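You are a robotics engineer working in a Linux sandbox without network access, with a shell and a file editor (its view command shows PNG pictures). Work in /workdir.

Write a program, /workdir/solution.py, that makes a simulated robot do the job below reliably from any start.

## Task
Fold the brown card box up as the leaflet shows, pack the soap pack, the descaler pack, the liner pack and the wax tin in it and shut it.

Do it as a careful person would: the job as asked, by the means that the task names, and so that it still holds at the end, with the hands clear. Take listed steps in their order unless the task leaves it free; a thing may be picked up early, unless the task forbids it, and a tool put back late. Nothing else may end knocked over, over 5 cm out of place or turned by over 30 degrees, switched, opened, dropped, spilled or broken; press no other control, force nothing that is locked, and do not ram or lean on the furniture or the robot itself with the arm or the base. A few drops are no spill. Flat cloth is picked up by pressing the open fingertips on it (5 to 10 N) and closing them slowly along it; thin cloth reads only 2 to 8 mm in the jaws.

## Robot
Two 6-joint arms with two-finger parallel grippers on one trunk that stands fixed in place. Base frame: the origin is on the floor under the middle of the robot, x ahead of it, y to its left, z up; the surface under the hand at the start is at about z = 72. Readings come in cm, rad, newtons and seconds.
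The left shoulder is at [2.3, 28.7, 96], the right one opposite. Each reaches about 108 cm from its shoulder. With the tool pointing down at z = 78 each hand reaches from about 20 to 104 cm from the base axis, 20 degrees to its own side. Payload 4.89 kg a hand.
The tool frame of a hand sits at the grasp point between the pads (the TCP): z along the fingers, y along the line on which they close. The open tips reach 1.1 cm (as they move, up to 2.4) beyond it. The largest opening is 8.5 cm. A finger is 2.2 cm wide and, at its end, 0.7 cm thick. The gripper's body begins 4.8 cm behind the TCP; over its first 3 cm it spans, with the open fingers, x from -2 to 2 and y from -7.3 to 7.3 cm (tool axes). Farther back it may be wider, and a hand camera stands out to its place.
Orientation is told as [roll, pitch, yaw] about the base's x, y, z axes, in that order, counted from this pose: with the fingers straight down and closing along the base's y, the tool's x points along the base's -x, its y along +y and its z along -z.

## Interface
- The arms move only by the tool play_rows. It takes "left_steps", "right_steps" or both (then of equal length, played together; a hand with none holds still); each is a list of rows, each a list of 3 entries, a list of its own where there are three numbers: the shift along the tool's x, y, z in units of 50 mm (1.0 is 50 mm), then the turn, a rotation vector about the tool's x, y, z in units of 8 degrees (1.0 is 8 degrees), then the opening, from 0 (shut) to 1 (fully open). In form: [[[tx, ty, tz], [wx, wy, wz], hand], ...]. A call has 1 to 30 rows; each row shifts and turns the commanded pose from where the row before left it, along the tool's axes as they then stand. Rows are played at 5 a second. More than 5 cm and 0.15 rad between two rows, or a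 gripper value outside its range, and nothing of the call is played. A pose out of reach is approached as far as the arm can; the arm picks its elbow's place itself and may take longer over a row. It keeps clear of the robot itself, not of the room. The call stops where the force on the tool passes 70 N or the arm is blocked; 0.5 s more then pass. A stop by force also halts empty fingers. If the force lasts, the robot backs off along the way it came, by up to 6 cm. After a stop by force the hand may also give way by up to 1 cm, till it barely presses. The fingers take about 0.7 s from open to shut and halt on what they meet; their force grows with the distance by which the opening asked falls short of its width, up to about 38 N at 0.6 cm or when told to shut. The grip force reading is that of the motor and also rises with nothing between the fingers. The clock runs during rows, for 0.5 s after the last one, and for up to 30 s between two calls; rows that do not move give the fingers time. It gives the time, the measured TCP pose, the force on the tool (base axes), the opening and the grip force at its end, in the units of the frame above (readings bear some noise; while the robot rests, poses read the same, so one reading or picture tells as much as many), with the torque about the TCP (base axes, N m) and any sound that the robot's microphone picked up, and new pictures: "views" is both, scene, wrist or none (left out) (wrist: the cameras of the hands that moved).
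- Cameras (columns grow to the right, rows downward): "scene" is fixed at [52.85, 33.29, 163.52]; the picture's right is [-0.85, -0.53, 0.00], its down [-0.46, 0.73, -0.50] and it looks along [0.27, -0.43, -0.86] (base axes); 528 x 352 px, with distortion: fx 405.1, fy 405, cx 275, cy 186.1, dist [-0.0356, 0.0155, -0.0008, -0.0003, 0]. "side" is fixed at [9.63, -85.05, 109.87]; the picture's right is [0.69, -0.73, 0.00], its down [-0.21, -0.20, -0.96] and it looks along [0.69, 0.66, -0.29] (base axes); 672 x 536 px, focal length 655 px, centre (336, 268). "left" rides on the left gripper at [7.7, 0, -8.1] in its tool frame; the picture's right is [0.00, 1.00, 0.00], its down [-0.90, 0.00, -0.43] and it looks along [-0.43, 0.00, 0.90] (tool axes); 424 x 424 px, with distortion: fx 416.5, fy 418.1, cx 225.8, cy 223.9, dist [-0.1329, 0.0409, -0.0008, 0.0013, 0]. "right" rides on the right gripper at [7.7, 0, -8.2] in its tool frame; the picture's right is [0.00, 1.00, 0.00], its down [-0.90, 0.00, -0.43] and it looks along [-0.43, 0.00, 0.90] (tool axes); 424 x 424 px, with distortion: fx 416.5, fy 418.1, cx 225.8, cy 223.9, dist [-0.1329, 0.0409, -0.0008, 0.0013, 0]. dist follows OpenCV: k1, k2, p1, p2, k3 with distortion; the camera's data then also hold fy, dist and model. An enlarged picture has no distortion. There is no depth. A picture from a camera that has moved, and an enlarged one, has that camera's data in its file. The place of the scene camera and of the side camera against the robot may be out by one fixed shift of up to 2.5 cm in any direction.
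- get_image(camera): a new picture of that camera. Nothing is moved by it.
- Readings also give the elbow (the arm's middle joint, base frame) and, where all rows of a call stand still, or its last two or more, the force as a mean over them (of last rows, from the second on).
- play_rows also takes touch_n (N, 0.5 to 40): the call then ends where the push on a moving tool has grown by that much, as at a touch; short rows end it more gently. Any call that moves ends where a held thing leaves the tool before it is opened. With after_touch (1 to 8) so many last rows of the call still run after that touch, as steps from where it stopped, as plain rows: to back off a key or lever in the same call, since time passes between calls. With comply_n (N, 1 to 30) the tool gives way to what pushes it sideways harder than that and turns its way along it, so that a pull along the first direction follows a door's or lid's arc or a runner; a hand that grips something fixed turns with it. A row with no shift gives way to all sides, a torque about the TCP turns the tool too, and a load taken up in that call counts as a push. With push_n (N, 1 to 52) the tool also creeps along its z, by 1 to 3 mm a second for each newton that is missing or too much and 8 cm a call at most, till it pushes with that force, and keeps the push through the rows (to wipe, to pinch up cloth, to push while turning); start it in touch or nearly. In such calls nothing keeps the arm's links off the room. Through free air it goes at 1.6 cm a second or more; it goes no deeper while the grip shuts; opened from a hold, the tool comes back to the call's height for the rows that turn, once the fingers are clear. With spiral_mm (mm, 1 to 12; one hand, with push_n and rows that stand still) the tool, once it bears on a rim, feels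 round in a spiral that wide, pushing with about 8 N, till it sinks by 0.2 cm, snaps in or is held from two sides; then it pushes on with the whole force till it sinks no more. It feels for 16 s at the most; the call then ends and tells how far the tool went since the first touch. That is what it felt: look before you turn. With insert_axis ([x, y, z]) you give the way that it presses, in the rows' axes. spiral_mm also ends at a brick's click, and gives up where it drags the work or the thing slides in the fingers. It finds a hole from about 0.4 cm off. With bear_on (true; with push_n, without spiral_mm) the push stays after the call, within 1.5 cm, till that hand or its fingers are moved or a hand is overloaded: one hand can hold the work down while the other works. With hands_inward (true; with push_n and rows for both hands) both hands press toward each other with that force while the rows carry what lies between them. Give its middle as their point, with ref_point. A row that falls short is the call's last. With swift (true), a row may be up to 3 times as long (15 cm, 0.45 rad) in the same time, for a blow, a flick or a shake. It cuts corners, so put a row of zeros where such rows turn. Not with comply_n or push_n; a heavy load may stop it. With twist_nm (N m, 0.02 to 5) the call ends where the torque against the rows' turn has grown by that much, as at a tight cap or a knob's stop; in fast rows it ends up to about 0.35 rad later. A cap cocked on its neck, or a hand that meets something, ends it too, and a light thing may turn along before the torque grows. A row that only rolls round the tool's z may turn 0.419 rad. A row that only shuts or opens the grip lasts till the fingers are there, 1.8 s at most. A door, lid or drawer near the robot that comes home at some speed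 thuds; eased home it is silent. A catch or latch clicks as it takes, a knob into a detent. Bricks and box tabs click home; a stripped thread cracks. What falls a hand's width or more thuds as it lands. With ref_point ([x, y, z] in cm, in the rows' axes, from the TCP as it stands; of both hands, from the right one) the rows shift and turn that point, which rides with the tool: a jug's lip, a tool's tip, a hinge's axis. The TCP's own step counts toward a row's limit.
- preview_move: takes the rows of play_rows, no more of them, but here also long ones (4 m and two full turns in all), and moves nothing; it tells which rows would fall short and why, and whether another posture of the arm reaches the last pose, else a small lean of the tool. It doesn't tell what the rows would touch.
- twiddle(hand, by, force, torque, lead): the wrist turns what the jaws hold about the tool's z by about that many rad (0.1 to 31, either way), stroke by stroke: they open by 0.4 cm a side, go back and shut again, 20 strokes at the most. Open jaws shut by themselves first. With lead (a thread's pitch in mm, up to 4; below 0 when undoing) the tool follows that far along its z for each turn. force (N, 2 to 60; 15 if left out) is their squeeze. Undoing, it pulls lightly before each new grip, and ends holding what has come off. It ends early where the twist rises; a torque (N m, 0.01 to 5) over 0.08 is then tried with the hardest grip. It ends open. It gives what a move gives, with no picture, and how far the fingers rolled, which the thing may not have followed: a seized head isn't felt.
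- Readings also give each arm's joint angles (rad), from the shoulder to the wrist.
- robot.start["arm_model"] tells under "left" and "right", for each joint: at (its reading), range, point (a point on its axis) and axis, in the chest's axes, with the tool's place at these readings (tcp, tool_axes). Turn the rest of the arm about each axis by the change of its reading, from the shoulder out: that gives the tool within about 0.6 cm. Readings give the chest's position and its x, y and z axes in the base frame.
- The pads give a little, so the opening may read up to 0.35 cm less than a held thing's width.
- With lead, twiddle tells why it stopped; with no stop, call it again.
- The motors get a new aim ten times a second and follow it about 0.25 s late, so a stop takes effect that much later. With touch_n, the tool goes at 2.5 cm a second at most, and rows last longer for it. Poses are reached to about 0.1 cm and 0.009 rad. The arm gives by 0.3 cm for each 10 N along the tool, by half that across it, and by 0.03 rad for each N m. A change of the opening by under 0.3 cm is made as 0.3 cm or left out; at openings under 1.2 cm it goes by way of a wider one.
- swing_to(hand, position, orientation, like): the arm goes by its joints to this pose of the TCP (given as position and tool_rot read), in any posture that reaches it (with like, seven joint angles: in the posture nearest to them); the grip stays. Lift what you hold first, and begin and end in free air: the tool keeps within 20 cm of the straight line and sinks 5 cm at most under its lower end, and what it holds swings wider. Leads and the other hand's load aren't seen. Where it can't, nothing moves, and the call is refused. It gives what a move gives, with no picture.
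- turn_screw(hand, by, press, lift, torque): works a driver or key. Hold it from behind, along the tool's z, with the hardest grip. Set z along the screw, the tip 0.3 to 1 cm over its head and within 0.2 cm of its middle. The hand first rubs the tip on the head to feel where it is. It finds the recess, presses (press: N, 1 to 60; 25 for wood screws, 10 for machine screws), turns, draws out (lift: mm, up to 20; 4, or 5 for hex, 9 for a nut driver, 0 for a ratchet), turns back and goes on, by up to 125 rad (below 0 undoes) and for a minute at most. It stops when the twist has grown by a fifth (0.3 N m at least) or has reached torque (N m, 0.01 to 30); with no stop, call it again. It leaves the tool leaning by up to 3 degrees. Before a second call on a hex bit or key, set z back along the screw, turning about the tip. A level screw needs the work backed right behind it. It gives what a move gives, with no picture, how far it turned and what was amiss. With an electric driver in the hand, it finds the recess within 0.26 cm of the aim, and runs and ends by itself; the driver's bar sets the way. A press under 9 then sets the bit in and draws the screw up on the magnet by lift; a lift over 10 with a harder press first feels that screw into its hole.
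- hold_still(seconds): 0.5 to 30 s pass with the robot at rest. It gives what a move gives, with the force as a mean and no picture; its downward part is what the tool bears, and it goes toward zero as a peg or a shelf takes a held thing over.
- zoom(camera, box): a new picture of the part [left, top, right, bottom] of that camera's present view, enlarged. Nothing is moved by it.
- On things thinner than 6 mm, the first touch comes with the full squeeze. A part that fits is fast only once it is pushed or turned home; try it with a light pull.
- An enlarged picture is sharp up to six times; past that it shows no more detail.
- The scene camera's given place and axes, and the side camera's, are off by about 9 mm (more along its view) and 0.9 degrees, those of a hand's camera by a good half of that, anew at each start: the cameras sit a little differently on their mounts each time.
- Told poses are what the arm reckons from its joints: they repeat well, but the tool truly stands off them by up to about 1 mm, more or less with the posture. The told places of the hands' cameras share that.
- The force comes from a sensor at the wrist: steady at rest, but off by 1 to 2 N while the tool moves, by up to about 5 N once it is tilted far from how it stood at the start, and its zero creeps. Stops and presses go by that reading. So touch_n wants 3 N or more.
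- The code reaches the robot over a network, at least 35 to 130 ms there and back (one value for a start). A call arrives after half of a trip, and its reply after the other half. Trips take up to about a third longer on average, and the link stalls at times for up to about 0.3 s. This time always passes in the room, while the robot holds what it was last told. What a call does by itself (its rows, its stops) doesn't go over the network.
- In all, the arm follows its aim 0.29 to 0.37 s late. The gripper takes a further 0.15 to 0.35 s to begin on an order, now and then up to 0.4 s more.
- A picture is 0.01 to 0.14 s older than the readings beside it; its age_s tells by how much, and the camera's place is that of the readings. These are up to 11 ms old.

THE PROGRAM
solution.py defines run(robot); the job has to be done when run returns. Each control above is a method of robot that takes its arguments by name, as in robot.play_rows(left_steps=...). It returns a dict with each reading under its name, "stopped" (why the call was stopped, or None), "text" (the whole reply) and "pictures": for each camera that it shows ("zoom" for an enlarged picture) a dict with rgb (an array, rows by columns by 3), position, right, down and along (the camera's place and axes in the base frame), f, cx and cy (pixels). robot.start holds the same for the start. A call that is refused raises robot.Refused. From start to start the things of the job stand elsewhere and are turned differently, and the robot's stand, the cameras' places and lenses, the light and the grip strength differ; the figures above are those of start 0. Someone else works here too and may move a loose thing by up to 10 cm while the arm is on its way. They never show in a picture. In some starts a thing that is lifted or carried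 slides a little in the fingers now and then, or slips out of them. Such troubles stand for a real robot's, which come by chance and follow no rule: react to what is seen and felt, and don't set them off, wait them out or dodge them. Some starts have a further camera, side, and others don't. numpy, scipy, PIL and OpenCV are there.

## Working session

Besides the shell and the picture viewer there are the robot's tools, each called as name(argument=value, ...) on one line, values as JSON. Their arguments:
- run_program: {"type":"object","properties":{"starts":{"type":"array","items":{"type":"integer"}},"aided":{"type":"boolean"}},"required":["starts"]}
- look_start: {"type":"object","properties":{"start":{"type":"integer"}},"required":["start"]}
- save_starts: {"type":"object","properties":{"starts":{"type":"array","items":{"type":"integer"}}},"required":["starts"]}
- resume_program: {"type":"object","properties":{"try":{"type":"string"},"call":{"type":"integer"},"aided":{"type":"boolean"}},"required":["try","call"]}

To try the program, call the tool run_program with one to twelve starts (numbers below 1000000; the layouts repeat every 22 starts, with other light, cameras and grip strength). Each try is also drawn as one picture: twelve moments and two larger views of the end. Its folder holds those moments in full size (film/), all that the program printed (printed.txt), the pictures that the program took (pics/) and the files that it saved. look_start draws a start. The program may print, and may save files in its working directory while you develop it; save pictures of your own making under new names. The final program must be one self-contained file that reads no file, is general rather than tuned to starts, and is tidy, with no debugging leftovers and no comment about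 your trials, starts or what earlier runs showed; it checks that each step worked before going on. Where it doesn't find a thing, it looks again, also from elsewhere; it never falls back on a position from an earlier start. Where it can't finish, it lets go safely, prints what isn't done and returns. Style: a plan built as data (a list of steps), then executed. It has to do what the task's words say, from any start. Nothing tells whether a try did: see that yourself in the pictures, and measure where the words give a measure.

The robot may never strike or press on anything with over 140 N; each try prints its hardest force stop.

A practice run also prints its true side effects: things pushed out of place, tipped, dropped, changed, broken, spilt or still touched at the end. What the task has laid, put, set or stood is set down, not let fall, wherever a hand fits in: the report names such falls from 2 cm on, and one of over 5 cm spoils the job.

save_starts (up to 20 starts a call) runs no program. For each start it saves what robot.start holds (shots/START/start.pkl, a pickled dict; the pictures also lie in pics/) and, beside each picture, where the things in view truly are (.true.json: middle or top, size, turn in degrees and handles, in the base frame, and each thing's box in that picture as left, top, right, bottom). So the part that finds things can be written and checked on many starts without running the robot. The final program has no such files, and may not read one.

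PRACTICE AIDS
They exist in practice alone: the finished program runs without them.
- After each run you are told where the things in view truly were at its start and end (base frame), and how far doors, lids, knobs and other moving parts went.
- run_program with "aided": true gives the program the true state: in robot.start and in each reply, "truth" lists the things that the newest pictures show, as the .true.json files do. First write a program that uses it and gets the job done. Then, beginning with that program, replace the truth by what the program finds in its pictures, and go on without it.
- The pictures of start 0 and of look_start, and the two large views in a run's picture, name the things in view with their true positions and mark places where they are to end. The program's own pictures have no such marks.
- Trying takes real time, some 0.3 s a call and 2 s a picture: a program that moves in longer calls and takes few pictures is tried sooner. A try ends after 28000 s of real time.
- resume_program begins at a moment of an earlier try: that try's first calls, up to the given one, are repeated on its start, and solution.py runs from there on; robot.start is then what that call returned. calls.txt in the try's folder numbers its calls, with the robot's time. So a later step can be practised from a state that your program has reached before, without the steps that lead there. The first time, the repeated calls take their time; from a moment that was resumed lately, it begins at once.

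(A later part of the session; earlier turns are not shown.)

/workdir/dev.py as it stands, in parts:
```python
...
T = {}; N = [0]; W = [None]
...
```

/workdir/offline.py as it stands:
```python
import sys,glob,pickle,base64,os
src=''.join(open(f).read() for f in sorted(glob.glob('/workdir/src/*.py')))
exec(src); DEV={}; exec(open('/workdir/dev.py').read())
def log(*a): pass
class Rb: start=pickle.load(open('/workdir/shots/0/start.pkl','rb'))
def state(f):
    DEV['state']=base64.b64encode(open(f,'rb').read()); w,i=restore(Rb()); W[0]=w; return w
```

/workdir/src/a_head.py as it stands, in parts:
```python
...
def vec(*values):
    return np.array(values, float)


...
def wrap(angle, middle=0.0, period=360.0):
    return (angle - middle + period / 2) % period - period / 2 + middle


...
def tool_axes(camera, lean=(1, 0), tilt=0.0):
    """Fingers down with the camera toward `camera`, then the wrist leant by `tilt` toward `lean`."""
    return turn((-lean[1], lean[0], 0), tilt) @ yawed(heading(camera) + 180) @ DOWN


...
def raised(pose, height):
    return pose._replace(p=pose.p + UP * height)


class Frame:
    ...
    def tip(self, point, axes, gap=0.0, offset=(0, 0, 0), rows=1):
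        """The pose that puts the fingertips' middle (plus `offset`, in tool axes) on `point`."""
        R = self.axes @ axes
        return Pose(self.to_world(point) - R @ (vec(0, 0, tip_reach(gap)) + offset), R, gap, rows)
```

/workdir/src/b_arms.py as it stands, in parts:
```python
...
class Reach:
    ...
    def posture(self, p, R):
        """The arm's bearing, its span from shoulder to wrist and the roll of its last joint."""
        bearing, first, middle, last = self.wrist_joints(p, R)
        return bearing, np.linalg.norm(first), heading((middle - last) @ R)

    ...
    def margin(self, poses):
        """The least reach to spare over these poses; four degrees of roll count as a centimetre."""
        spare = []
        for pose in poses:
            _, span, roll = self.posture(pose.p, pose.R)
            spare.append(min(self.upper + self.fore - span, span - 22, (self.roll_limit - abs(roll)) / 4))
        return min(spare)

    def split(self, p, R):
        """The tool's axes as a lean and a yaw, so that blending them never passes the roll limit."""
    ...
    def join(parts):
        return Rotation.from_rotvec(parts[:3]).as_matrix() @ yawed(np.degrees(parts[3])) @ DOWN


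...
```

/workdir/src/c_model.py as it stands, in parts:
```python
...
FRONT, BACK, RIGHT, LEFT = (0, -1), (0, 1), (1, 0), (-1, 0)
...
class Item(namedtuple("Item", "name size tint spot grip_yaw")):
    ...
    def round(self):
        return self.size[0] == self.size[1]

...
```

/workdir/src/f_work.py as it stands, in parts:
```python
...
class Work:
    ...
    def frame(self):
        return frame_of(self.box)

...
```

```bash
cd /workdir && cat > /tmp/t1.py <<'E'
exec(open('/workdir/offline.py').read())
import re
for s in (0,1,2,3,5,7,8,14,15,17,20):
    d=f'/workdir/runs/045_start{s}'
    fs=sorted(glob.glob(d+'/state_*.pkl'),key=lambda f:int(f.split('_')[-1][:-4]))
    o=[]
    for f in fs[2:13]:
        w=state(f); b=T['brown card box']
        o.append('%.1f,%.1f,%.0f'%(*(vec(*b['centre'][:2])-w.home.origin[:2]),wrap(b['yaw']-180)))
    print(s,' | '.join(o))
    f=fs[9] if len(fs)>9 else fs[-1]; w=state(f)
    for v in (22.8,20):
      p=w.frame.tip((-4,v,0.4),tool_axes(LEFT,FRONT,34)); print('   margin',v,[round(w.arms.reach['left'].margin([raised(p,z)]),1) for z in (0,6,12,20,27)], np.round(w.arms.reach['left'].posture(p.p,p.R),1))
E
python3 /tmp/t1.py; grep -n "^19[5-9]\|^20[0-4]" runs/045_start1/log.txt | cut -c1-500
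```

```text
0 -0.2,0.0,-1 | -0.2,0.0,-1 | -0.1,0.0,-1 | -0.1,0.0,-1 | -0.1,0.0,-1 | 0.1,-0.2,0 | 0.3,-0.3,-1 | 0.6,-0.4,1 | 0.9,-0.5,0 | 0.9,-0.5,0 | 0.9,-0.5,0
   margin 22.8 [np.float64(0.4), np.float64(0.6), np.float64(0.4), np.float64(-0.6), np.float64(-2.1)] [ -44.1   81.3 -130.1]
   margin 20 [np.float64(2.7), np.float64(2.9), np.float64(2.6), np.float64(1.6), np.float64(0.1)] [ -42.8   79.  -131.4]
1 0.9,0.1,1 | 1.1,0.1,1 | 1.2,0.1,1 | 1.2,0.1,1 | 1.3,0.0,1 | 1.5,-0.2,1 | 1.8,-0.3,0 | 2.2,-0.3,3 | 2.2,-0.3,3
   margin 22.8 [np.float64(-0.4), np.float64(-0.2), np.float64(-0.5), np.float64(-1.5), np.float64(-3.0)] [ -35.8   82.1 -137.2]
   margin 20 [np.float64(1.7), np.float64(1.9), np.float64(1.6), np.float64(0.5), np.float64(-1.0)] [ -34.4   80.  -138.6]
2 -0.8,0.1,0 | -0.6,0.1,0 | -0.6,0.1,0 | -0.5,0.1,0 | -0.5,0.1,0 | -0.3,-0.1,0 | -0.1,-0.1,1 | 0.3,-0.2,3 | 0.6,-0.1,3 | 0.6,-0.2,3 | 0.6,-0.1,3
   margin 22.8 [np.float64(2.6), np.float64(2.8), np.float64(2.5), np.float64(1.5), np.float64(-0.1)] [ -35.3   79.1 -136.2]
   margin 20 [np.float64(4.7), np.float64(4.9), np.float64(4.6), np.float64(3.5), np.float64(1.9)] [ -33.8   77.  -137.7]
3 0.7,-0.1,1 | 0.8,-0.1,1 | 0.9,-0.1,1 | 0.9,-0.1,1 | 0.9,-0.2,1 | 1.1,-0.4,1 | -1.2,-0.6,2 | -0.8,-0.5,4 | -0.3,-0.6,4 | -0.3,-0.6,4 | -0.3,-0.5,4
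   margin 22.8 [np.float64(0.7), np.float64(0.9), np.float64(0.7), np.float64(-0.2), np.float64(-1.7)] [ -44.4   81.  -126. ]
   margin 20 [np.float64(3.1), np.float64(3.4), np.float64(3.1), np.float64(2.1), np.float64(0.6)] [ -43.1   78.6 -127.2]
5 -0.3,0.1,-1 | -0.3,0.1,-1 | -0.2,0.1,-1 | -0.2,0.1,-1 | -0.2,0.1,-1 | -0.0,-0.1,-1 | -1.5,-0.2,0 | -1.1,-0.1,2 | -0.9,0.0,2 | -0.9,0.0,2 | -0.8,0.1,2
   margin 22.8 [np.float64(9.5), np.float64(9.5), np.float64(9.5), np.float64(9.5), np.float64(9.5)] [ -35.5   65.1 -137. ]
   margin 20 [np.float64(9.0), np.float64(9.0), np.float64(9.0), np.float64(9.0), np.float64(9.0)] [ -33.7   63.  -138.8]
7 -0.6,0.2,-1 | -0.3,0.2,-1 | -0.3,0.2,-1 | -0.2,0.2,-1 | -0.2,0.1,-1 | 0.0,0.0,0 | -2.0,-0.1,-1 | -1.5,-0.1,1 | -1.2,-0.1,1 | -1.1,-0.2,1 | -1.0,-0.3,1
   margin 22.8 [np.float64(2.4), np.float64(2.5), np.float64(2.2), np.float64(1.1), np.float64(-0.5)] [ -31.8   79.3 -142.5]
   margin 20 [np.float64(4.3), np.float64(4.4), np.float64(4.1), np.float64(2.9), np.float64(1.3)] [ -30.2   77.4 -144.2]
8 -0.4,0.1,-1 | -0.4,0.1,-1 | -0.3,0.1,-1 | -0.3,0.1,-1 | -0.3,0.1,-1 | -0.1,-0.1,0 | 0.3,0.0,1 | 0.6,-0.2,2 | 0.9,-0.2,1 | 1.0,-0.2,1 | 1.0,-0.2,1
   margin 22.8 [np.float64(1.2), np.float64(1.3), np.float64(1.1), np.float64(0.0), np.float64(-1.5)] [ -36.4   80.6 -135.2]
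   margin 20 [np.float64(3.3), np.float64(3.5), np.float64(3.2), np.float64(2.1), np.float64(0.5)] [ -35.    78.4 -136.7]
14 0.5,-0.2,1 | 0.7,-0.2,1 | 0.8,-0.2,1 | 0.8,-0.2,1 | 0.9,-0.2,1 | 1.1,-0.4,1 | 1.6,-0.7,0 | 2.0,-0.8,3 | 2.0,-0.8,3
   margin 22.8 [np.float64(-0.9), np.float64(-0.7), np.float64(-0.9), np.float64(-1.9), np.float64(-3.4)] [ -43.7   82.6 -128.7]
   margin 20 [np.float64(1.4), np.float64(1.6), np.float64(1.4), np.float64(0.4), np.float64(-1.2)] [ -42.4   80.3 -129.9]
15 -0.7,0.5,-1 | -0.6,0.5,0 | -0.6,0.5,0 | -0.5,0.5,0 | -0.5,0.5,0 | -0.3,0.3,0 | -2.0,0.4,-1 | -1.6,0.4,2 | -1.4,0.4,2
   margin 22.8 [np.float64(2.7), np.float64(2.9), np.float64(2.7), np.float64(1.7), np.float64(0.2)] [ -44.9   79.  -128.2]
   margin 20 [np.float64(5.1), np.float64(5.3), np.float64(5.0), np.float64(4.0), np.float64(2.4)] [ -43.6   76.6 -129.5]
17 0.7,-0.1,1 | 1.0,-0.1,1 | 1.1,-0.1,1 | 1.1,-0.1,1 | 1.2,-0.2,1 | 1.4,-0.3,1 | 1.9,-0.4,3 | 2.3,-0.4,4 | 2.3,-0.4,4
   margin 22.8 [np.float64(-1.3), np.float64(-1.1), np.float64(-1.3), np.float64(-2.3), np.float64(-3.8)] [ -35.3   83.  -134.3]
   margin 20 [np.float64(0.9), np.float64(1.1), np.float64(0.8), np.float64(-0.2), np.float64(-1.8)] [ -34.    80.8 -135.7]
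20 -0.4,0.1,-1 | -0.3,0.1,-1 | -0.1,0.1,-1 | -0.1,0.0,-1 | -0.1,0.0,-1 | 0.1,-0.1,0 | 0.6,0.1,1 | 0.9,0.0,2 | 1.1,0.0,2 | 1.2,0.0,2 | 1.2,0.1,2
   margin 22.8 [np.float64(4.0), np.float64(4.2), np.float64(3.9), np.float64(2.9), np.float64(1.3)] [ -34.    77.6 -137.8]
   margin 20 [np.float64(6.1), np.float64(6.3), np.float64(6.0), np.float64(4.8), np.float64(3.2)] [ -32.5   75.6 -139.3]
274:195 image {'camera': 'right'}
279:196 t=517 27rows |l [-3.79 22.53  1.88] F[0 2 0] g=0.0/26  
280:197 image {'camera': 'right'}
282:198 t=519 12rows |l [-3.78 22.54  1.49] F[0 0 0] g=0.0/26  
283:199 t=522 11rows |l [-3.82 18.66  7.26] F[0 0 0] g=0.0/26  
284:200 t=528 27rows  
285:201 image {'camera': 'left'}
286:202 image {'camera': 'right'}
290:203 t=534 27rows |l [-4.12 22.57  2.79] F[0 1 0] g=0.0/17  
291:204 t=537 11rows |l [-4.07 18.63  8.64] F[0 1 0] g=0.0/16  
```

```bash
cd /workdir && for s in 7 15 0; do echo "=== $s"; sed -n '/== crease the inner/,/== square/p' runs/045_start$s/log.txt | cut -c1-250 | grep -v 'image\|^   fit'; done
```

```text
=== 7
== crease the inner wall
118 t=296 14rows |r [0.1  5.02 1.95] F[-3  1  1] g=0.0/23  
120 t=299 11rows |r [0.08 5.02 0.68] F[13  1 43] g=0.0/19  
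121 t=304 21rows |l [  0.03 -20.24   1.03] F[0 0 0] g=0.0/24 |r [-0.03  5.04  0.69] F[11  0 42] g=0.0/19  
122 t=306 3rows |l [  0.01 -20.08   0.01] F[ 1 -1  1] g=0.0/23 |r [-0.05  5.04  0.69] F[10  0 42] g=0.0/18  
123 t=308 8rows |l [ -0.03 -19.16   0.  ] F[  1 -22   5] g=0.0/23 |r [-0.1   5.02  0.7 ] F[10 10 42] g=0.0/19  
124 t=312 14rows |l [ -0.09 -16.05   4.46] F[ 2 -8 13] g=0.0/23 |r [-0.13  5.08  0.7 ] F[ 8  1 41] g=0.0/19 iw=64 wt=6 
125 t=314 8rows |l [  0.   -20.08   1.  ] F[0 0 0] g=0.0/24 |r [-0.15  5.08  0.7 ] F[ 7  0 42] g=0.0/19 iw=29 wt=0 
126 t=319 24rows |l [  0.   -11.09   1.78] F[-1 -2  2] g=0.0/23 |r [-0.18  5.11  0.7 ] F[ 6  0 41] g=0.0/19 fw=3 iw=149 lfe=81 rfe=80 wt=10 
127 t=322 8rows |l [ -0.01 -17.22   9.07] F[0 0 0] g=0.0/24 |r [-0.21  5.12  0.7 ] F[ 5  0 41] g=0.0/19 fw=5 iw=78 lfe=75 rfe=74 wt=1 
128 t=328 22rows  
  [130] seen err=(0.20,-0.05,-0.9) fw=5/0 iw=78/82
== raise the front wall and lock it over the ears
131 t=332 14rows |r [0.   5.   1.96] F[-2  0  1] g=0.0/22  
133 t=335 11rows |r [-0.04  4.97  0.69] F[13  1 42] g=0.0/19  
134 t=341 25rows |l [  0.06 -12.78   3.66] F[ 3 -1  0] g=8.47/0 |r [-0.14  5.    0.68] F[10 -1 41] g=0.0/19  
135 t=348 28rows |l [-0.   -5.89  6.59] F[ 0 -5 -2] g=8.55/1 |r [-0.2   5.05  0.7 ] F[ 8  1 41] g=0.0/19 fw=91 iw=74 lfe=96 ls=75 rfe=94 rs=76 
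136 t=350 11rows |l [ 0.01 -7.01  5.07] F[ 1 -4  1] g=4.6/2 |r [-0.23  5.08  0.7 ] F[ 7  1 41] g=0.0/20 fw=93 lfe=102 rfe=103 
137 t=354 12rows |l [-0.03 -6.57  5.04] F[ 7 -2 32] g=4.05/10 |r [-0.25  5.08  0.7 ] F[ 4  1 39] g=0.0/19 iw=81 lfe=104 ls=78 rfe=105 rs=78 wt=6 
138 t=357 11rows |l [-0.06 -6.83  5.2 ] F[11 -2 49] g=3.05/16 |r [-0.25  5.08  0.7 ] F[ 3  1 37] g=0.0/19 iw=89 ls=80 rs=80 
139 t=361 11rows |l [-0.14 -7.66  2.46] F[ 4 10 35] g=1.85/22 |r [-0.36  5.1   0.76] F[ 3  0 39] g=0.0/19 fw=90 iw=127 lfe=90 ls=87 rfe=90 rs=87 wt=32 ['stopped in row 11 (left hand): the held thing left the tool; the commanded pose is now the measur
140 t=362 1rows |l [-0.13 -7.73  2.42] F[-6  2  7] g=1.6/16 |r [-0.36  5.13  0.77] F[1 0 2] g=0.0/19 iw=126 wt=38 
141 t=364 9rows |l [-0.11 -8.07  2.18] F[-6 -1  4] g=0.95/19 |r [-0.34  5.14  0.76] F[1 0 3] g=0.0/19 iw=122 wt=57 
142 t=368 12rows |l [ 2.92 -7.99  1.48] F[-7  2  4] g=1.55/3 |r [-0.32  5.12  0.77] F[2 0 3] g=0.0/19 wt=51 
143 t=372 16rows |l [ 3.03 -8.03  1.41] F[-4  3  5] g=1.55/2 |r [-4.25 -7.14  8.62] F[ 2 -1 -1] g=0.0/21 wt=53 
144 t=376 15rows |l [ 3.03 -8.01  1.35] F[-5  2  4] g=1.15/3 |r [-4.13 -7.32  5.55] F[2 1 9] g=0.0/21 wt=56 
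145 t=377 4rows |l [ 3.02 -8.02  1.33] F[-6  1  4] g=1.12/3 |r [-4.13 -7.33  5.52] F[ 4  1 16] g=0.0/21 wt=57 
146 t=378 4rows |l [ 3.04 -8.04  1.27] F[-6  0  3] g=1.07/2 |r [-4.13 -7.34  5.47] F[ 5  2 22] g=0.0/21 iw=116 wt=62 
147 t=380 4rows |l [ 3.05 -8.04  1.25] F[-6  0  2] g=1.07/2 |r [-4.14 -7.32  5.42] F[ 6  3 28] g=0.0/21 iw=108 wt=70 
148 t=382 4rows |l [ 3.04 -8.04  1.25] F[-6  0  2] g=1.07/2 |r [-4.14 -7.33  5.41] F[ 5  2 34] g=0.0/18  
149 t=383 4rows |l [ 3.05 -8.04  1.25] F[-7  0  1] g=1.07/2 |r [-4.15 -7.35  5.4 ] F[ 9  4 41] g=0.0/19  
150 t=384 4rows |l [ 3.06 -8.04  1.25] F[-7  0  1] g=1.07/2 |r [-4.16 -7.35  5.38] F[ 8  4 48] g=0.0/18  
151 t=386 4rows |l [ 3.07 -8.02  1.25] F[-7  1  1] g=1.12/1 |r [-4.17 -7.37  5.37] F[10  4 54] g=0.0/19  
152 t=388 4rows |l [ 3.1  -8.05  1.28] F[-7  0  1] g=1.12/1 |r [-4.2  -7.4   5.33] F[11  5 62] g=0.0/19  
153 t=390 6rows |l [ 3.17 -7.95  1.3 ] F[-4  2  1] g=1.48/0 |r [-4.22 -7.43  5.33] F[10  4 62] g=0.0/19  
154 t=392 6rows |l [ 3.17 -8.09  1.31] F[-4  0  1] g=0.93/29 |r [-4.24 -7.31  5.2 ] F[10  6 60] g=0.0/19 iw=98 wt=83 ['heard: click, click']
155 t=394 8rows |l [ 3.07 -8.01  1.33] F[-2  2  3] g=0.95/29 |r [-3.96  5.12 12.14] F[ 1  0 -1] g=0.0/21  
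156 t=399 12rows |l [ 3.36 -8.12 12.89] F[-4  2  0] g=7.0/0 |r [-3.97  5.08 12.13] F[ 0  0 -1] g=0.0/21 wt=82 
157 t=404 21rows  
  [159] seen err=(0.23,-0.12,-1.0) fw=90/92 wt=82/81 iw=98/98 rs=89/87 rfe=90/89 ls=89/89 lfe=90/89
== square the back ears
=== 15
== crease the inner wall
115 t=285 14rows |r [0.17 5.06 2.01] F[ 0 -1 -1] g=0.0/28  
117 t=289 12rows |r [0.03 5.01 0.68] F[15 -5 57] g=0.0/26  
118 t=290 5rows |r [-0.    5.01  0.69] F[ 9 -3 37] g=0.0/26  
119 t=292 4rows |r [-0.02  5.01  0.69] F[10 -3 42] g=0.0/26  
120 t=298 21rows |l [ -0.01 -20.31   1.09] F[0 0 0] g=0.0/26 |r [-0.09  5.05  0.68] F[ 8 -3 42] g=0.0/26  
121 t=299 3rows |l [  0.05 -20.1    0.02] F[ 1 -1  3] g=0.0/26 |r [-0.1   5.05  0.68] F[ 8 -2 41] g=0.0/26  
122 t=301 8rows |l [ -0.03 -19.06   0.03] F[  2 -18   7] g=0.0/26 |r [-0.13  5.06  0.66] F[ 8 10 40] g=0.0/26  
123 t=303 7rows |l [ -0.04 -19.03   0.03] F[  2 -20   8] g=0.0/26 |r [-0.15  5.06  0.68] F[ 8 14 40] g=0.0/26  
124 t=307 14rows |l [ -0.07 -16.14   4.38] F[ 1 -9 13] g=0.0/25 |r [-0.18  5.08  0.69] F[ 6  0 40] g=0.0/26 iw=60 wt=7 
125 t=309 8rows |l [ -0.03 -20.14   1.02] F[0 0 1] g=0.0/26 |r [-0.19  5.08  0.69] F[ 6 -1 41] g=0.0/26 iw=27 wt=0 
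126 t=315 24rows |l [ -0.05 -11.22   1.78] F[ 0 -3  3] g=0.0/26 |r [-0.24  5.17  0.72] F[ 5  1 41] g=0.0/26 iw=146 lfe=79 rfe=79 wt=10 
127 t=317 8rows |l [ -0.01 -17.26   9.03] F[0 0 0] g=0.0/26 |r [-0.25  5.17  0.72] F[ 5  1 41] g=0.0/26 iw=76 lfe=74 rfe=74 wt=1 
128 t=323 22rows  
  [130] seen err=(0.16,-0.03,-0.5) iw=76/80
== raise the front wall and lock it over the ears
131 t=327 14rows |r [0.16 4.99 2.03] F[ 0  0 -1] g=0.0/21  
133 t=330 12rows |r [0.02 5.08 0.68] F[14 -5 54] g=0.0/26  
134 t=332 5rows |r [-0.01  5.08  0.69] F[10 -1 41] g=0.0/26  
135 t=338 25rows |l [ -0.01 -12.85   3.62] F[-1 -1  0] g=8.5/0 |r [-0.06  5.11  0.69] F[ 7 -3 40] g=0.0/26  
136 t=345 28rows |l [-0.01 -5.89  6.59] F[ 0 -5  1] g=8.5/0 |r [-0.27  5.63  0.69] F[ 4 11 37] g=0.0/26 fw=79 lfe=86 ls=74 rfe=86 rs=76 wt=-0 
137 t=348 11rows |l [-0.01 -7.    5.04] F[ 0 -3  1] g=4.58/0 |r [-0.28  5.58  0.7 ] F[ 3 10 37] g=0.0/26 fw=84 lfe=88 rfe=88 
138 t=351 12rows |l [-0.11 -6.32  4.58] F[ 3  6 23] g=3.88/9 |r [-0.27  5.55  0.67] F[ 2  9 36] g=0.0/26 fw=92 iw=94 lfe=101 ls=80 rfe=97 rs=80 wt=3 
139 t=354 11rows |l [-0.15 -6.88  3.24] F[ 1  6 14] g=2.52/4 |r [-0.3   5.53  0.72] F[ 2  8 37] g=0.0/26 fw=90 iw=120 lfe=90 ls=85 rfe=90 rs=85 wt=19 ['stopped in row 11 (left hand): the held thing left the tool; the commanded pose is now the measure
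140 t=354 1rows |l [-0.15 -6.98  3.08] F[-3  6 10] g=2.48/4 |r [-0.33  5.55  0.74] F[ 0 -1  3] g=0.0/26 iw=122 wt=20 
141 t=358 11rows |l [-0.11 -7.83  2.4 ] F[-1  5  7] g=1.15/9 |r [-0.29  5.52  0.74] F[ 1 -2  4] g=0.0/26 ls=87 rs=87 wt=52 
142 t=360 9rows |l [-0.11 -7.95  2.31] F[0 4 8] g=0.91/36 |r [-0.31  5.53  0.74] F[ 1 -2  4] g=0.0/26 iw=121 wt=58 
143 t=364 12rows |l [ 2.88 -8.12  1.31] F[-2  1  2] g=1.5/3 |r [-0.28  5.57  0.74] F[2 0 4] g=0.0/26 wt=51 
144 t=368 16rows |l [ 3.   -8.12  1.2 ] F[1 1 1] g=1.47/2 |r [-4.34 -6.86  7.81] F[0 1 0] g=0.0/21  
145 t=372 13rows |l [ 3.01 -8.13  1.18] F[ 0  0 -1] g=1.12/4 |r [-4.1  -7.14  5.56] F[0 2 8] g=0.0/20 wt=57 
146 t=374 4rows |l [ 3.01 -8.15  1.18] F[-1  0 -1] g=1.08/3 |r [-4.11 -7.17  5.52] F[ 3  3 18] g=0.0/21 iw=119 wt=58 
147 t=376 4rows |l [ 3.01 -8.13  1.18] F[-1 -1 -1] g=1.05/2 |r [-4.1  -7.1   5.39] F[ 5  4 23] g=0.0/21 fw=90 iw=99 wt=80 ['heard: click, click', 'stopped in row 4 (left hand): the held thing left the tool; the commanded pose is now the measured one'
148 t=376 1rows |l [ 3.02 -8.2   1.19] F[-1 -1 -1] g=1.05/1 |r [-4.14 -7.17  5.29] F[ 4  6 26] g=0.0/21  
149 t=378 7rows |l [ 3.02 -8.16  1.19] F[ 0  1 -1] g=1.05/1 |r [-3.97  4.95 12.08] F[ 0 -1  0] g=0.0/21 bw=0 
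150 t=382 12rows |l [ 3.2  -8.12 12.74] F[ 0  1 -1] g=7.0/0 |r [-3.98  4.94 12.08] F[ 0 -1  0] g=0.0/21  
151 t=387 21rows  
  [153] seen err=(0.13,-0.04,-0.0) fw=90/92 wt=80/81 iw=99/98 rs=89/87 rfe=90/89 ls=89/89 lfe=90/89
== square the back ears
=== 0
== crease the inner wall
109 t=279 14rows |r [-0.01  5.02  2.  ] F[-2  1 -1] g=0.0/22  
111 t=282 11rows |r [-0.03  5.03  0.67] F[13 -4 54] g=0.0/28  
112 t=284 5rows |r [-0.07  5.04  0.68] F[10 -3 38] g=0.0/28  
113 t=288 21rows |l [  0.01 -20.28   1.13] F[0 0 0] g=0.0/23 |r [-0.12  5.06  0.69] F[ 8 -3 38] g=0.0/28  
114 t=290 4rows |l [  0.04 -20.    -0.03] F[ 1 -1  5] g=0.0/23 |r [-0.13  5.06  0.69] F[ 7 -3 37] g=0.0/28  
115 t=292 8rows |l [ -0.03 -19.06  -0.01] F[  1 -21   7] g=0.0/23 |r [-0.14  5.06  0.68] F[ 6  9 35] g=0.0/28  
116 t=296 14rows |l [ -0.07 -16.03   4.37] F[ 3 -9 14] g=0.0/22 |r [-0.16  5.13  0.69] F[ 4 -1 36] g=0.0/28 iw=63 wt=6 
117 t=298 8rows |l [  0.05 -20.     0.92] F[1 0 0] g=0.0/23 |r [-0.18  5.14  0.69] F[ 5 -1 37] g=0.0/28 iw=29 wt=0 
118 t=304 24rows |l [  0.02 -11.15   1.69] F[ 0 -3  2] g=0.0/23 |r [-0.24  5.2   0.68] F[ 3  1 36] g=0.0/28 fw=2 iw=148 lfe=80 rfe=80 wt=10 
119 t=307 8rows |l [ -0.06 -17.06   8.89] F[0 0 0] g=0.0/23 |r [-0.25  5.2   0.68] F[ 3  1 36] g=0.0/28 fw=4 iw=78 lfe=76 rfe=76 wt=1 
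120 t=313 22rows  
  [122] seen err=(-0.14,-0.07,-0.5) fw=4/0 iw=78/83
== raise the front wall and lock it over the ears
123 t=317 14rows |r [0.   4.97 2.08] F[-2  2 -1] g=0.0/30  
125 t=320 11rows |r [-0.05  5.04  0.67] F[12 -3 51] g=0.0/28  
126 t=322 5rows |r [-0.08  5.04  0.68] F[10 -3 40] g=0.0/28  
127 t=328 25rows |l [  0.11 -12.82   3.69] F[1 0 2] g=8.52/0 |r [-0.16  5.07  0.7 ] F[ 6 -2 39] g=0.0/28  
128 t=334 28rows |l [ 0.06 -5.8   6.75] F[ 1 -5  3] g=8.52/2 |r [-0.24  5.4   0.68] F[ 4  7 38] g=0.0/27 fw=86 lfe=88 ls=77 rfe=88 rs=76 
129 t=337 11rows |l [ 0.05 -6.83  5.16] F[ 1 -4  4] g=4.49/1 |r [-0.25  5.39  0.68] F[ 3  7 38] g=0.0/28 fw=90 lfe=91 rfe=91 
130 t=341 12rows |l [-0.05 -6.56  4.24] F[ 3 -3 19] g=3.79/4 |r [-0.27  5.38  0.68] F[ 2  7 37] g=0.0/28 iw=100 ls=80 rs=80 wt=5 
131 t=344 11rows |l [-0.03 -6.85  3.66] F[ 1  1 21] g=2.83/21 |r [-0.27  5.37  0.68] F[ 2  7 37] g=0.0/28 iw=115 lfe=90 ls=83 rfe=90 rs=83 wt=12 
132 t=348 11rows |l [-0.03 -7.32  2.88] F[-1 13 17] g=1.92/28 |r [-0.28  5.34  0.68] F[ 2  6 38] g=0.0/28 iw=122 ls=86 rs=86 wt=31 
133 t=351 9rows |l [-0.04 -7.82  2.36] F[-3  2  5] g=0.92/38 |r [-0.26  5.33  0.68] F[ 2  5 38] g=0.0/28 ls=88 rs=88 wt=57 
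134 t=356 12rows |l [ 3.   -7.86  1.35] F[-4  3  1] g=1.44/2 |r [-0.26  5.29  0.68] F[ 2  3 38] g=0.0/28 wt=53 
135 t=361 16rows |l [ 3.03 -8.01  1.24] F[ 0 -2 -1] g=1.48/2 |r [-4.04 -7.22  6.86] F[ 2  0 -2] g=0.0/30 iw=121 wt=51 
136 t=364 9rows |l [ 3.04 -8.02  1.27] F[-1 -3  0] g=1.08/4 |r [-3.94 -7.26  5.61] F[ 2  1 12] g=0.0/30 iw=120 wt=58 ['stopped in row 9 (left hand): the held thing left the tool; the commanded pose is now the measured one']
137 t=365 2rows |l [ 3.   -8.06  1.27] F[ 0 -1  1] g=1.03/3 |r [-3.98 -7.3   5.53] F[ 4  2 13] g=0.0/30  
138 t=366 4rows |l [ 3.02 -8.1   1.21] F[-2 -2  0] g=1.0/1 |r [-4.01 -7.26  5.43] F[ 5  2 22] g=0.0/31 iw=114 wt=65 
139 t=368 4rows |l [ 3.02 -8.1   1.23] F[-1 -3 -2] g=1.0/2 |r [-4.04 -7.26  5.39] F[ 6  3 25] g=0.0/30 iw=99 wt=81 ['heard: click, click', 'stopped in row 4 (left hand): the held thing left the tool; the commanded pose is now the measured one']
140 t=369 1rows |l [ 3.03 -8.12  1.24] F[-1 -3 -1] g=0.96/1 |r [-4.06 -7.24  5.28] F[ 6  4 27] g=0.0/30  
141 t=371 7rows |l [ 3.01 -8.09  1.24] F[ 0 -2  0] g=1.0/2 |r [-3.91  5.05 12.13] F[0 0 0] g=0.0/31  
142 t=375 12rows |l [ 3.3  -8.11 12.77] F[-1 -2 -1] g=7.03/0 |r [-3.92  5.01 12.1 ] F[0 0 0] g=0.0/30  
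143 t=380 21rows  
  [145] seen err=(-0.09,-0.02,0.1) fw=90/91 wt=80/81 iw=99/98 rs=89/88 rbe=75/87 rfe=90/86 ls=89/87 lfe=90/88
== square the back ears
```

```bash
cd /workdir && sed -n '/== raise the right side/,/== turn the back/p' runs/045_start20/log.txt | cut -c1-200 | grep -v 'image\|^   fit'; for s in 0 1 2 3 5 7 8 14 15 17; do echo "-- $s"; sed -n '/== raise the left side/,/== turn the back/p' runs/045_start$s/log.txt | grep '|r' | head -5 | cut -c1-140; done
```

```text
== raise the right side
65 t=161 30rows |l [-4.   -2.96  2.1 ] F[-1  0  0] g=0.0/31  
66 t=163 2rows |l [-4.   -2.95  2.11] F[-1  0  0] g=0.0/32  
68 t=166 11rows |l [-4.06 -2.96  0.87] F[12 -4 40] g=0.0/29  
69 t=171 17rows |l [-4.08 -2.95  0.87] F[11 -3 40] g=0.0/30 |r [15.21 -2.91  1.  ] F[-1  0  0] g=0.0/29  
70 t=178 30rows |l [-4.11 -2.95  0.87] F[ 9 -3 39] g=0.0/29 |r [ 5.27 -2.89  1.87] F[11  4 21] g=0.0/28 rbe=-48 rfe=-48 rs=153 
71 t=179 1rows |l [-4.11 -2.95  0.87] F[10 -3 39] g=0.0/29 |r [ 5.13 -2.88  1.61] F[ 3  3 11] g=0.0/28 rbe=-67 rfe=-67 rs=158 
72 t=182 11rows |l [-4.12 -2.96  0.89] F[10 -3 39] g=0.0/29 |r [12.68 -2.97 12.06] F[0 0 0] g=0.0/28 rbe=-31 rfe=-31 rs=83 
73 t=187 18rows  
  [75] seen err=(-0.32,0.01,1.4) rs=83/83 rbe=-31/-34 rfe=-31/-34
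== raise the left side
76 t=191 14rows |l [ 3.98 -2.98  2.09] F[-2  0  0] g=0.0/31  
78 t=194 11rows |l [ 3.99 -3.    0.88] F[11 -4 44] g=0.0/29  
79 t=200 17rows |l [ 3.97 -3.    0.88] F[11 -4 44] g=0.0/29 |r [-15.12  -2.93   0.89] F[0 0 0] g=0.0/28  
80 t=201 3rows |l [ 3.96 -2.99  0.88] F[11 -4 44] g=0.0/29 |r [-14.99  -2.97  -0.08] F[0 0 2] g=0.0/28  
81 t=203 8rows |l [ 3.94 -2.98  0.86] F[21 -5 47] g=0.0/29 |r [-14.18  -3.     0.28] F[-26  -3   1] g=0.0/28 ls=4 
82 t=206 7rows |l [ 3.91 -2.98  0.86] F[19 -5 46] g=0.0/29 |r [-13.33  -3.04   0.19] F[1 1 6] g=0.0/29 ls=-0 
83 t=208 7rows |l [ 3.6  -2.89  0.86] F[21 -4 46] g=0.0/28 |r [-12.82  -3.01   0.19] F[-3  0  5] g=0.0/29  
84 t=210 7rows |l [ 3.16 -2.83  0.88] F[21 -3 44] g=0.0/28 |r [-12.29  -3.05   0.22] F[-3  1  5] g=0.0/29  
85 t=213 11rows |l [ 3.14 -6.58  6.83] F[0 0 0] g=0.0/31 |r [-12.29  -3.05   0.21] F[0 1 8] g=0.0/28  
86 t=217 11rows |l [ 3.11 -6.57  6.81] F[-1 -1 -1] g=0.0/31 |r [-12.34  -3.15   7.25] F[0 0 0] g=0.0/28  
87 t=221 16rows  
  [89] seen err=(-0.29,0.00,1.4)
90 t=225 13rows |l [ 4.   -3.06  2.03] F[-1  1  0] g=0.0/32  
92 t=228 11rows |l [ 3.99 -3.05  0.87] F[12 -4 43] g=0.0/29  
93 t=233 17rows |l [ 3.98 -3.04  0.87] F[11 -4 44] g=0.0/29 |r [-15.07  -2.92   0.91] F[0 0 0] g=0.0/31  
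94 t=235 3rows |l [ 3.97 -3.04  0.87] F[11 -4 44] g=0.0/29 |r [-14.97  -3.    -0.08] F[0 0 1] g=0.0/32  
95 t=237 8rows |l [ 3.97 -3.03  0.85] F[21 -5 47] g=0.0/29 |r [-14.16  -2.99   0.27] F[-25  -3   0] g=0.0/31 ls=4 
96 t=239 7rows |l [ 3.97 -3.03  0.85] F[21 -4 47] g=0.0/29 |r [-14.16  -2.97   0.27] F[-25  -2   0] g=0.0/32  
97 t=241 7rows |l [ 3.97 -3.02  0.85] F[21 -4 47] g=0.0/29 |r [-14.19  -2.95   0.22] F[-21   0   1] g=0.0/31  
98 t=245 14rows |l [ 3.98 -3.02  0.86] F[12 -4 44] g=0.0/29 |r [-11.11  -3.01   4.53] F[-7  0  7] g=0.0/32 ls=70 
99 t=247 8rows |l [ 3.97 -3.01  0.86] F[12 -4 44] g=0.0/28 |r [-14.93  -3.01   1.05] F[0 0 0] g=0.0/32 ls=33 
100 t=254 30rows |l [ 3.95 -3.    0.87] F[11 -3 43] g=0.0/29 |r [-5.59 -3.03  2.1 ] F[-6  2 20] g=0.0/32 lbe=-45 lfe=-45 ls=152 
101 t=255 1rows |l [ 3.94 -3.    0.87] F[11 -3 43] g=0.0/29 |r [-5.4  -3.04  1.69] F[-2  0 12] g=0.0/32 lbe=-70 lfe=-70 ls=158 
102 t=258 11rows |l [ 3.94 -2.99  0.87] F[11 -3 44] g=0.0/29 |r [-12.61  -2.99  12.06] F[0 0 0] g=0.0/31 lbe=-33 lfe=-33 ls=83 
103 t=264 18rows  
  [105] seen err=(-0.32,-0.02,1.4) ls=83/81 lbe=-33/-32 lfe=-33/-34
== turn the back ears in
-- 0
72 t=179 17rows |l [ 3.96 -2.96  0.8 ] F[ 9 -5 42] g=0.0/28 |r [-15.11  -2.97   1.  ] F[-1  1  0] g=0.0/29  
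73 t=180 3rows |l [ 3.96 -2.96  0.8 ] F[ 8 -5 42] g=0.0/28 |r [-14.94  -2.94   0.  ] F[-1  0  4] g=0.0/29  
74 t=182 8rows |l [ 3.94 -2.93  0.78] F[19 -8 44] g=0.0/27 |r [-14.08  -2.95   0.21] F[-22  -1   0] g=0.0/29 ls=2 
75 t=186 14rows |l [ 3.94 -2.91  0.78] F[10 -6 42] g=0.0/28 |r [-11.03  -2.93   4.54] F[-8  1 10] g=0.0/30 ls=69 
76 t=188 8rows |l [ 3.93 -2.91  0.78] F[10 -6 42] g=0.0/27 |r [-14.89  -2.97   1.  ] F[ 0 -1  0] g=0.0/29 ls=32 
-- 1
111 t=278 17rows |l [ 4.   -3.02  0.82] F[11 -3 41] g=0.0/22 |r [-15.    -3.19   1.22] F[0 0 0] g=0.0/26  
112 t=285 30rows |l [ 3.97 -3.01  0.82] F[ 9 -3 40] g=0.0/22 |r [-5.58 -3.04  2.09] F[-5  5 21] g=0.0/26 lbe=-39 lfe=-40 ls=150 
113 t=286 1rows |l [ 3.97 -3.01  0.82] F[10 -3 41] g=0.0/22 |r [-5.37 -3.02  1.64] F[-2  3 14] g=0.0/26 lbe=-68 lfe=-68 ls=158 
114 t=289 11rows |l [ 3.96 -3.01  0.82] F[10 -3 41] g=0.0/23 |r [-12.67  -2.94  11.92] F[0 0 0] g=0.0/26 lbe=-32 lfe=-32 ls=83 
-- 2
80 t=213 17rows |l [ 4.   -3.02  0.88] F[12 -4 44] g=0.0/30 |r [-15.12  -2.95   0.98] F[ 0  0 -1] g=0.0/28  
81 t=215 3rows |l [ 4.   -3.02  0.88] F[11 -4 43] g=0.0/30 |r [-14.97  -2.91   0.  ] F[0 1 5] g=0.0/28  
82 t=217 8rows |l [ 4.   -3.05  0.85] F[21 -7 47] g=0.0/30 |r [-14.01  -2.89   0.11] F[-22  -1   0] g=0.0/28  
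83 t=221 14rows |l [ 4.   -3.05  0.87] F[12 -4 43] g=0.0/30 |r [-10.97  -2.87   4.57] F[-9 -1  9] g=0.0/28 ls=69 
84 t=223 8rows |l [ 3.99 -3.04  0.87] F[12 -4 43] g=0.0/30 |r [-14.87  -2.89   0.98] F[0 0 0] g=0.0/28 ls=32 
-- 3
84 t=208 17rows |l [ 3.99 -2.94  0.83] F[ 8 -6 42] g=0.0/15 |r [-15.13  -2.9    0.98] F[0 0 0] g=0.0/18  
85 t=214 30rows |l [ 3.98 -2.93  0.83] F[ 7 -5 41] g=0.0/15 |r [-5.44 -2.93  2.09] F[-3  1 25] g=0.0/18 lbe=-46 lfe=-46 ls=152 
86 t=215 1rows |l [ 3.97 -2.93  0.83] F[ 7 -5 41] g=0.0/16 |r [-5.28 -2.96  1.65] F[ 1  0 16] g=0.0/18 lbe=-72 lfe=-72 ls=159 
87 t=218 11rows |l [ 3.96 -2.93  0.83] F[ 7 -6 41] g=0.0/15 |r [-12.62  -2.93  11.94] F[ 0  0 -1] g=0.0/18 lbe=-34 lfe=-34 ls=82 
-- 5
78 t=187 17rows |l [ 4.01 -3.06  0.86] F[ 9 -5 41] g=0.0/24 |r [-15.15  -2.83   0.98] F[0 0 1] g=0.0/25  
79 t=189 3rows |l [ 4.01 -3.05  0.86] F[ 9 -5 40] g=0.0/24 |r [-14.99  -2.98  -0.04] F[0 1 4] g=0.0/25  
80 t=191 8rows |l [ 4.   -3.04  0.85] F[20 -7 44] g=0.0/24 |r [-14.    -3.     0.02] F[-19  -2   0] g=0.0/25  
81 t=193 7rows |l [ 3.96 -3.02  0.86] F[21 -5 44] g=0.0/24 |r [-13.97  -2.99   0.03] F[-21  -2  -1] g=0.0/25  
82 t=197 14rows |l [ 3.96 -3.02  0.86] F[ 8 -3 40] g=0.0/25 |r [-10.94  -3.     4.53] F[-8  1 10] g=0.0/25 ls=69 
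-- 7
80 t=194 18rows |l [ 4.07 -2.98  0.82] F[12 -4 41] g=0.0/19 |r [-15.11  -2.95   0.93] F[0 0 0] g=0.0/22  
81 t=196 3rows |l [ 4.06 -2.98  0.82] F[11 -3 41] g=0.0/19 |r [-14.97  -3.     0.  ] F[1 2 5] g=0.0/22  
82 t=198 8rows |l [ 4.08 -2.98  0.81] F[22 -6 45] g=0.0/18 |r [-13.85  -2.94   0.05] F[-18  -1   0] g=0.0/23  
83 t=200 7rows |l [ 4.07 -2.97  0.81] F[22 -6 45] g=0.0/19 |r [-13.84  -2.94   0.05] F[-19  -1   1] g=0.0/22  
84 t=202 7rows |l [ 4.07 -2.97  0.81] F[25 -5 45] g=0.0/19 |r [-13.79  -2.94   0.07] F[-23  -1   1] g=0.0/22  
-- 8
69 t=173 17rows |l [ 3.92 -3.06  0.74] F[11 -6 41] g=0.0/15 |r [-15.22  -2.99   1.1 ] F[0 0 0] g=0.0/19  
70 t=174 3rows |l [ 3.92 -3.06  0.74] F[10 -6 40] g=0.0/15 |r [-14.99  -3.     0.  ] F[1 1 1] g=0.0/19  
71 t=176 8rows |l [ 3.9  -3.05  0.76] F[21 -5 43] g=0.0/15 |r [-14.15  -2.97   0.26] F[-22  -3   0] g=0.0/19 ls=3 
72 t=180 14rows |l [ 3.9  -3.04  0.76] F[ 9 -3 39] g=0.0/15 |r [-11.06  -3.03   4.59] F[-7  0  8] g=0.0/19 ls=70 
73 t=182 8rows |l [ 3.89 -3.04  0.76] F[ 9 -3 40] g=0.0/16 |r [-14.98  -2.96   1.08] F[0 0 0] g=0.0/19 ls=33 
-- 14
135 t=302 17rows |l [ 4.03 -3.04  0.78] F[11 -9 39] g=0.0/28 |r [-15.07  -3.     0.85] F[0 0 0] g=0.0/30  
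136 t=309 30rows |l [ 4.01 -3.01  0.78] F[ 9 -6 38] g=0.0/27 |r [-5.45 -2.97  2.13] F[-3  2 24] g=0.0/30 lbe=-40 lfe=-40 ls=151 
137 t=310 1rows |l [ 4.01 -3.01  0.78] F[ 9 -6 38] g=0.0/28 |r [-5.25 -2.97  1.68] F[ 0  1 16] g=0.0/31 lbe=-69 lfe=-69 ls=158 
138 t=313 11rows |l [ 4.01 -3.02  0.78] F[ 9 -6 39] g=0.0/28 |r [-12.69  -2.97  12.05] F[0 1 0] g=0.0/30 lbe=-32 lfe=-32 ls=82 
-- 15
78 t=190 17rows |l [ 3.94 -3.02  0.83] F[ 8 -5 41] g=0.0/26 |r [-14.92  -2.94   0.97] F[0 0 0] g=0.0/28  
79 t=192 3rows |l [ 3.93 -3.02  0.83] F[ 8 -5 41] g=0.0/26 |r [-14.94  -2.99   0.01] F[ 2 -1  3] g=0.0/28  
80 t=194 8rows |l [ 3.89 -2.98  0.83] F[19 -7 43] g=0.0/26 |r [-13.9   -2.99   0.03] F[-16   0  -1] g=0.0/28  
81 t=196 7rows |l [ 3.86 -2.98  0.83] F[19 -5 43] g=0.0/26 |r [-13.85  -2.95   0.1 ] F[-21  -2   0] g=0.0/28  
82 t=200 14rows |l [ 3.86 -2.98  0.83] F[ 7 -4 40] g=0.0/26 |r [-10.97  -2.95   4.48] F[-9  2  9] g=0.0/29 ls=67 
-- 17
98 t=246 17rows |l [ 3.99 -3.08  0.89] F[11 -4 43] g=0.0/11 |r [-14.96  -3.16   1.  ] F[-1  1  0] g=0.0/17  
99 t=253 30rows |l [ 3.97 -3.07  0.89] F[ 9 -3 42] g=0.0/11 |r [-5.56 -3.01  2.22] F[-5  1 21] g=0.0/17 lbe=-41 lfe=-42 ls=151 
100 t=254 1rows |l [ 3.97 -3.07  0.89] F[10 -3 42] g=0.0/11 |r [-5.35 -3.02  1.76] F[-1  0 14] g=0.0/17 lbe=-70 lfe=-70 ls=158 
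101 t=257 11rows |l [ 3.96 -3.07  0.89] F[10 -3 42] g=0.0/11 |r [-12.7   -2.98  12.05] F[ 0  0 -1] g=0.0/18 lbe=-33 lfe=-33 ls=83 
```

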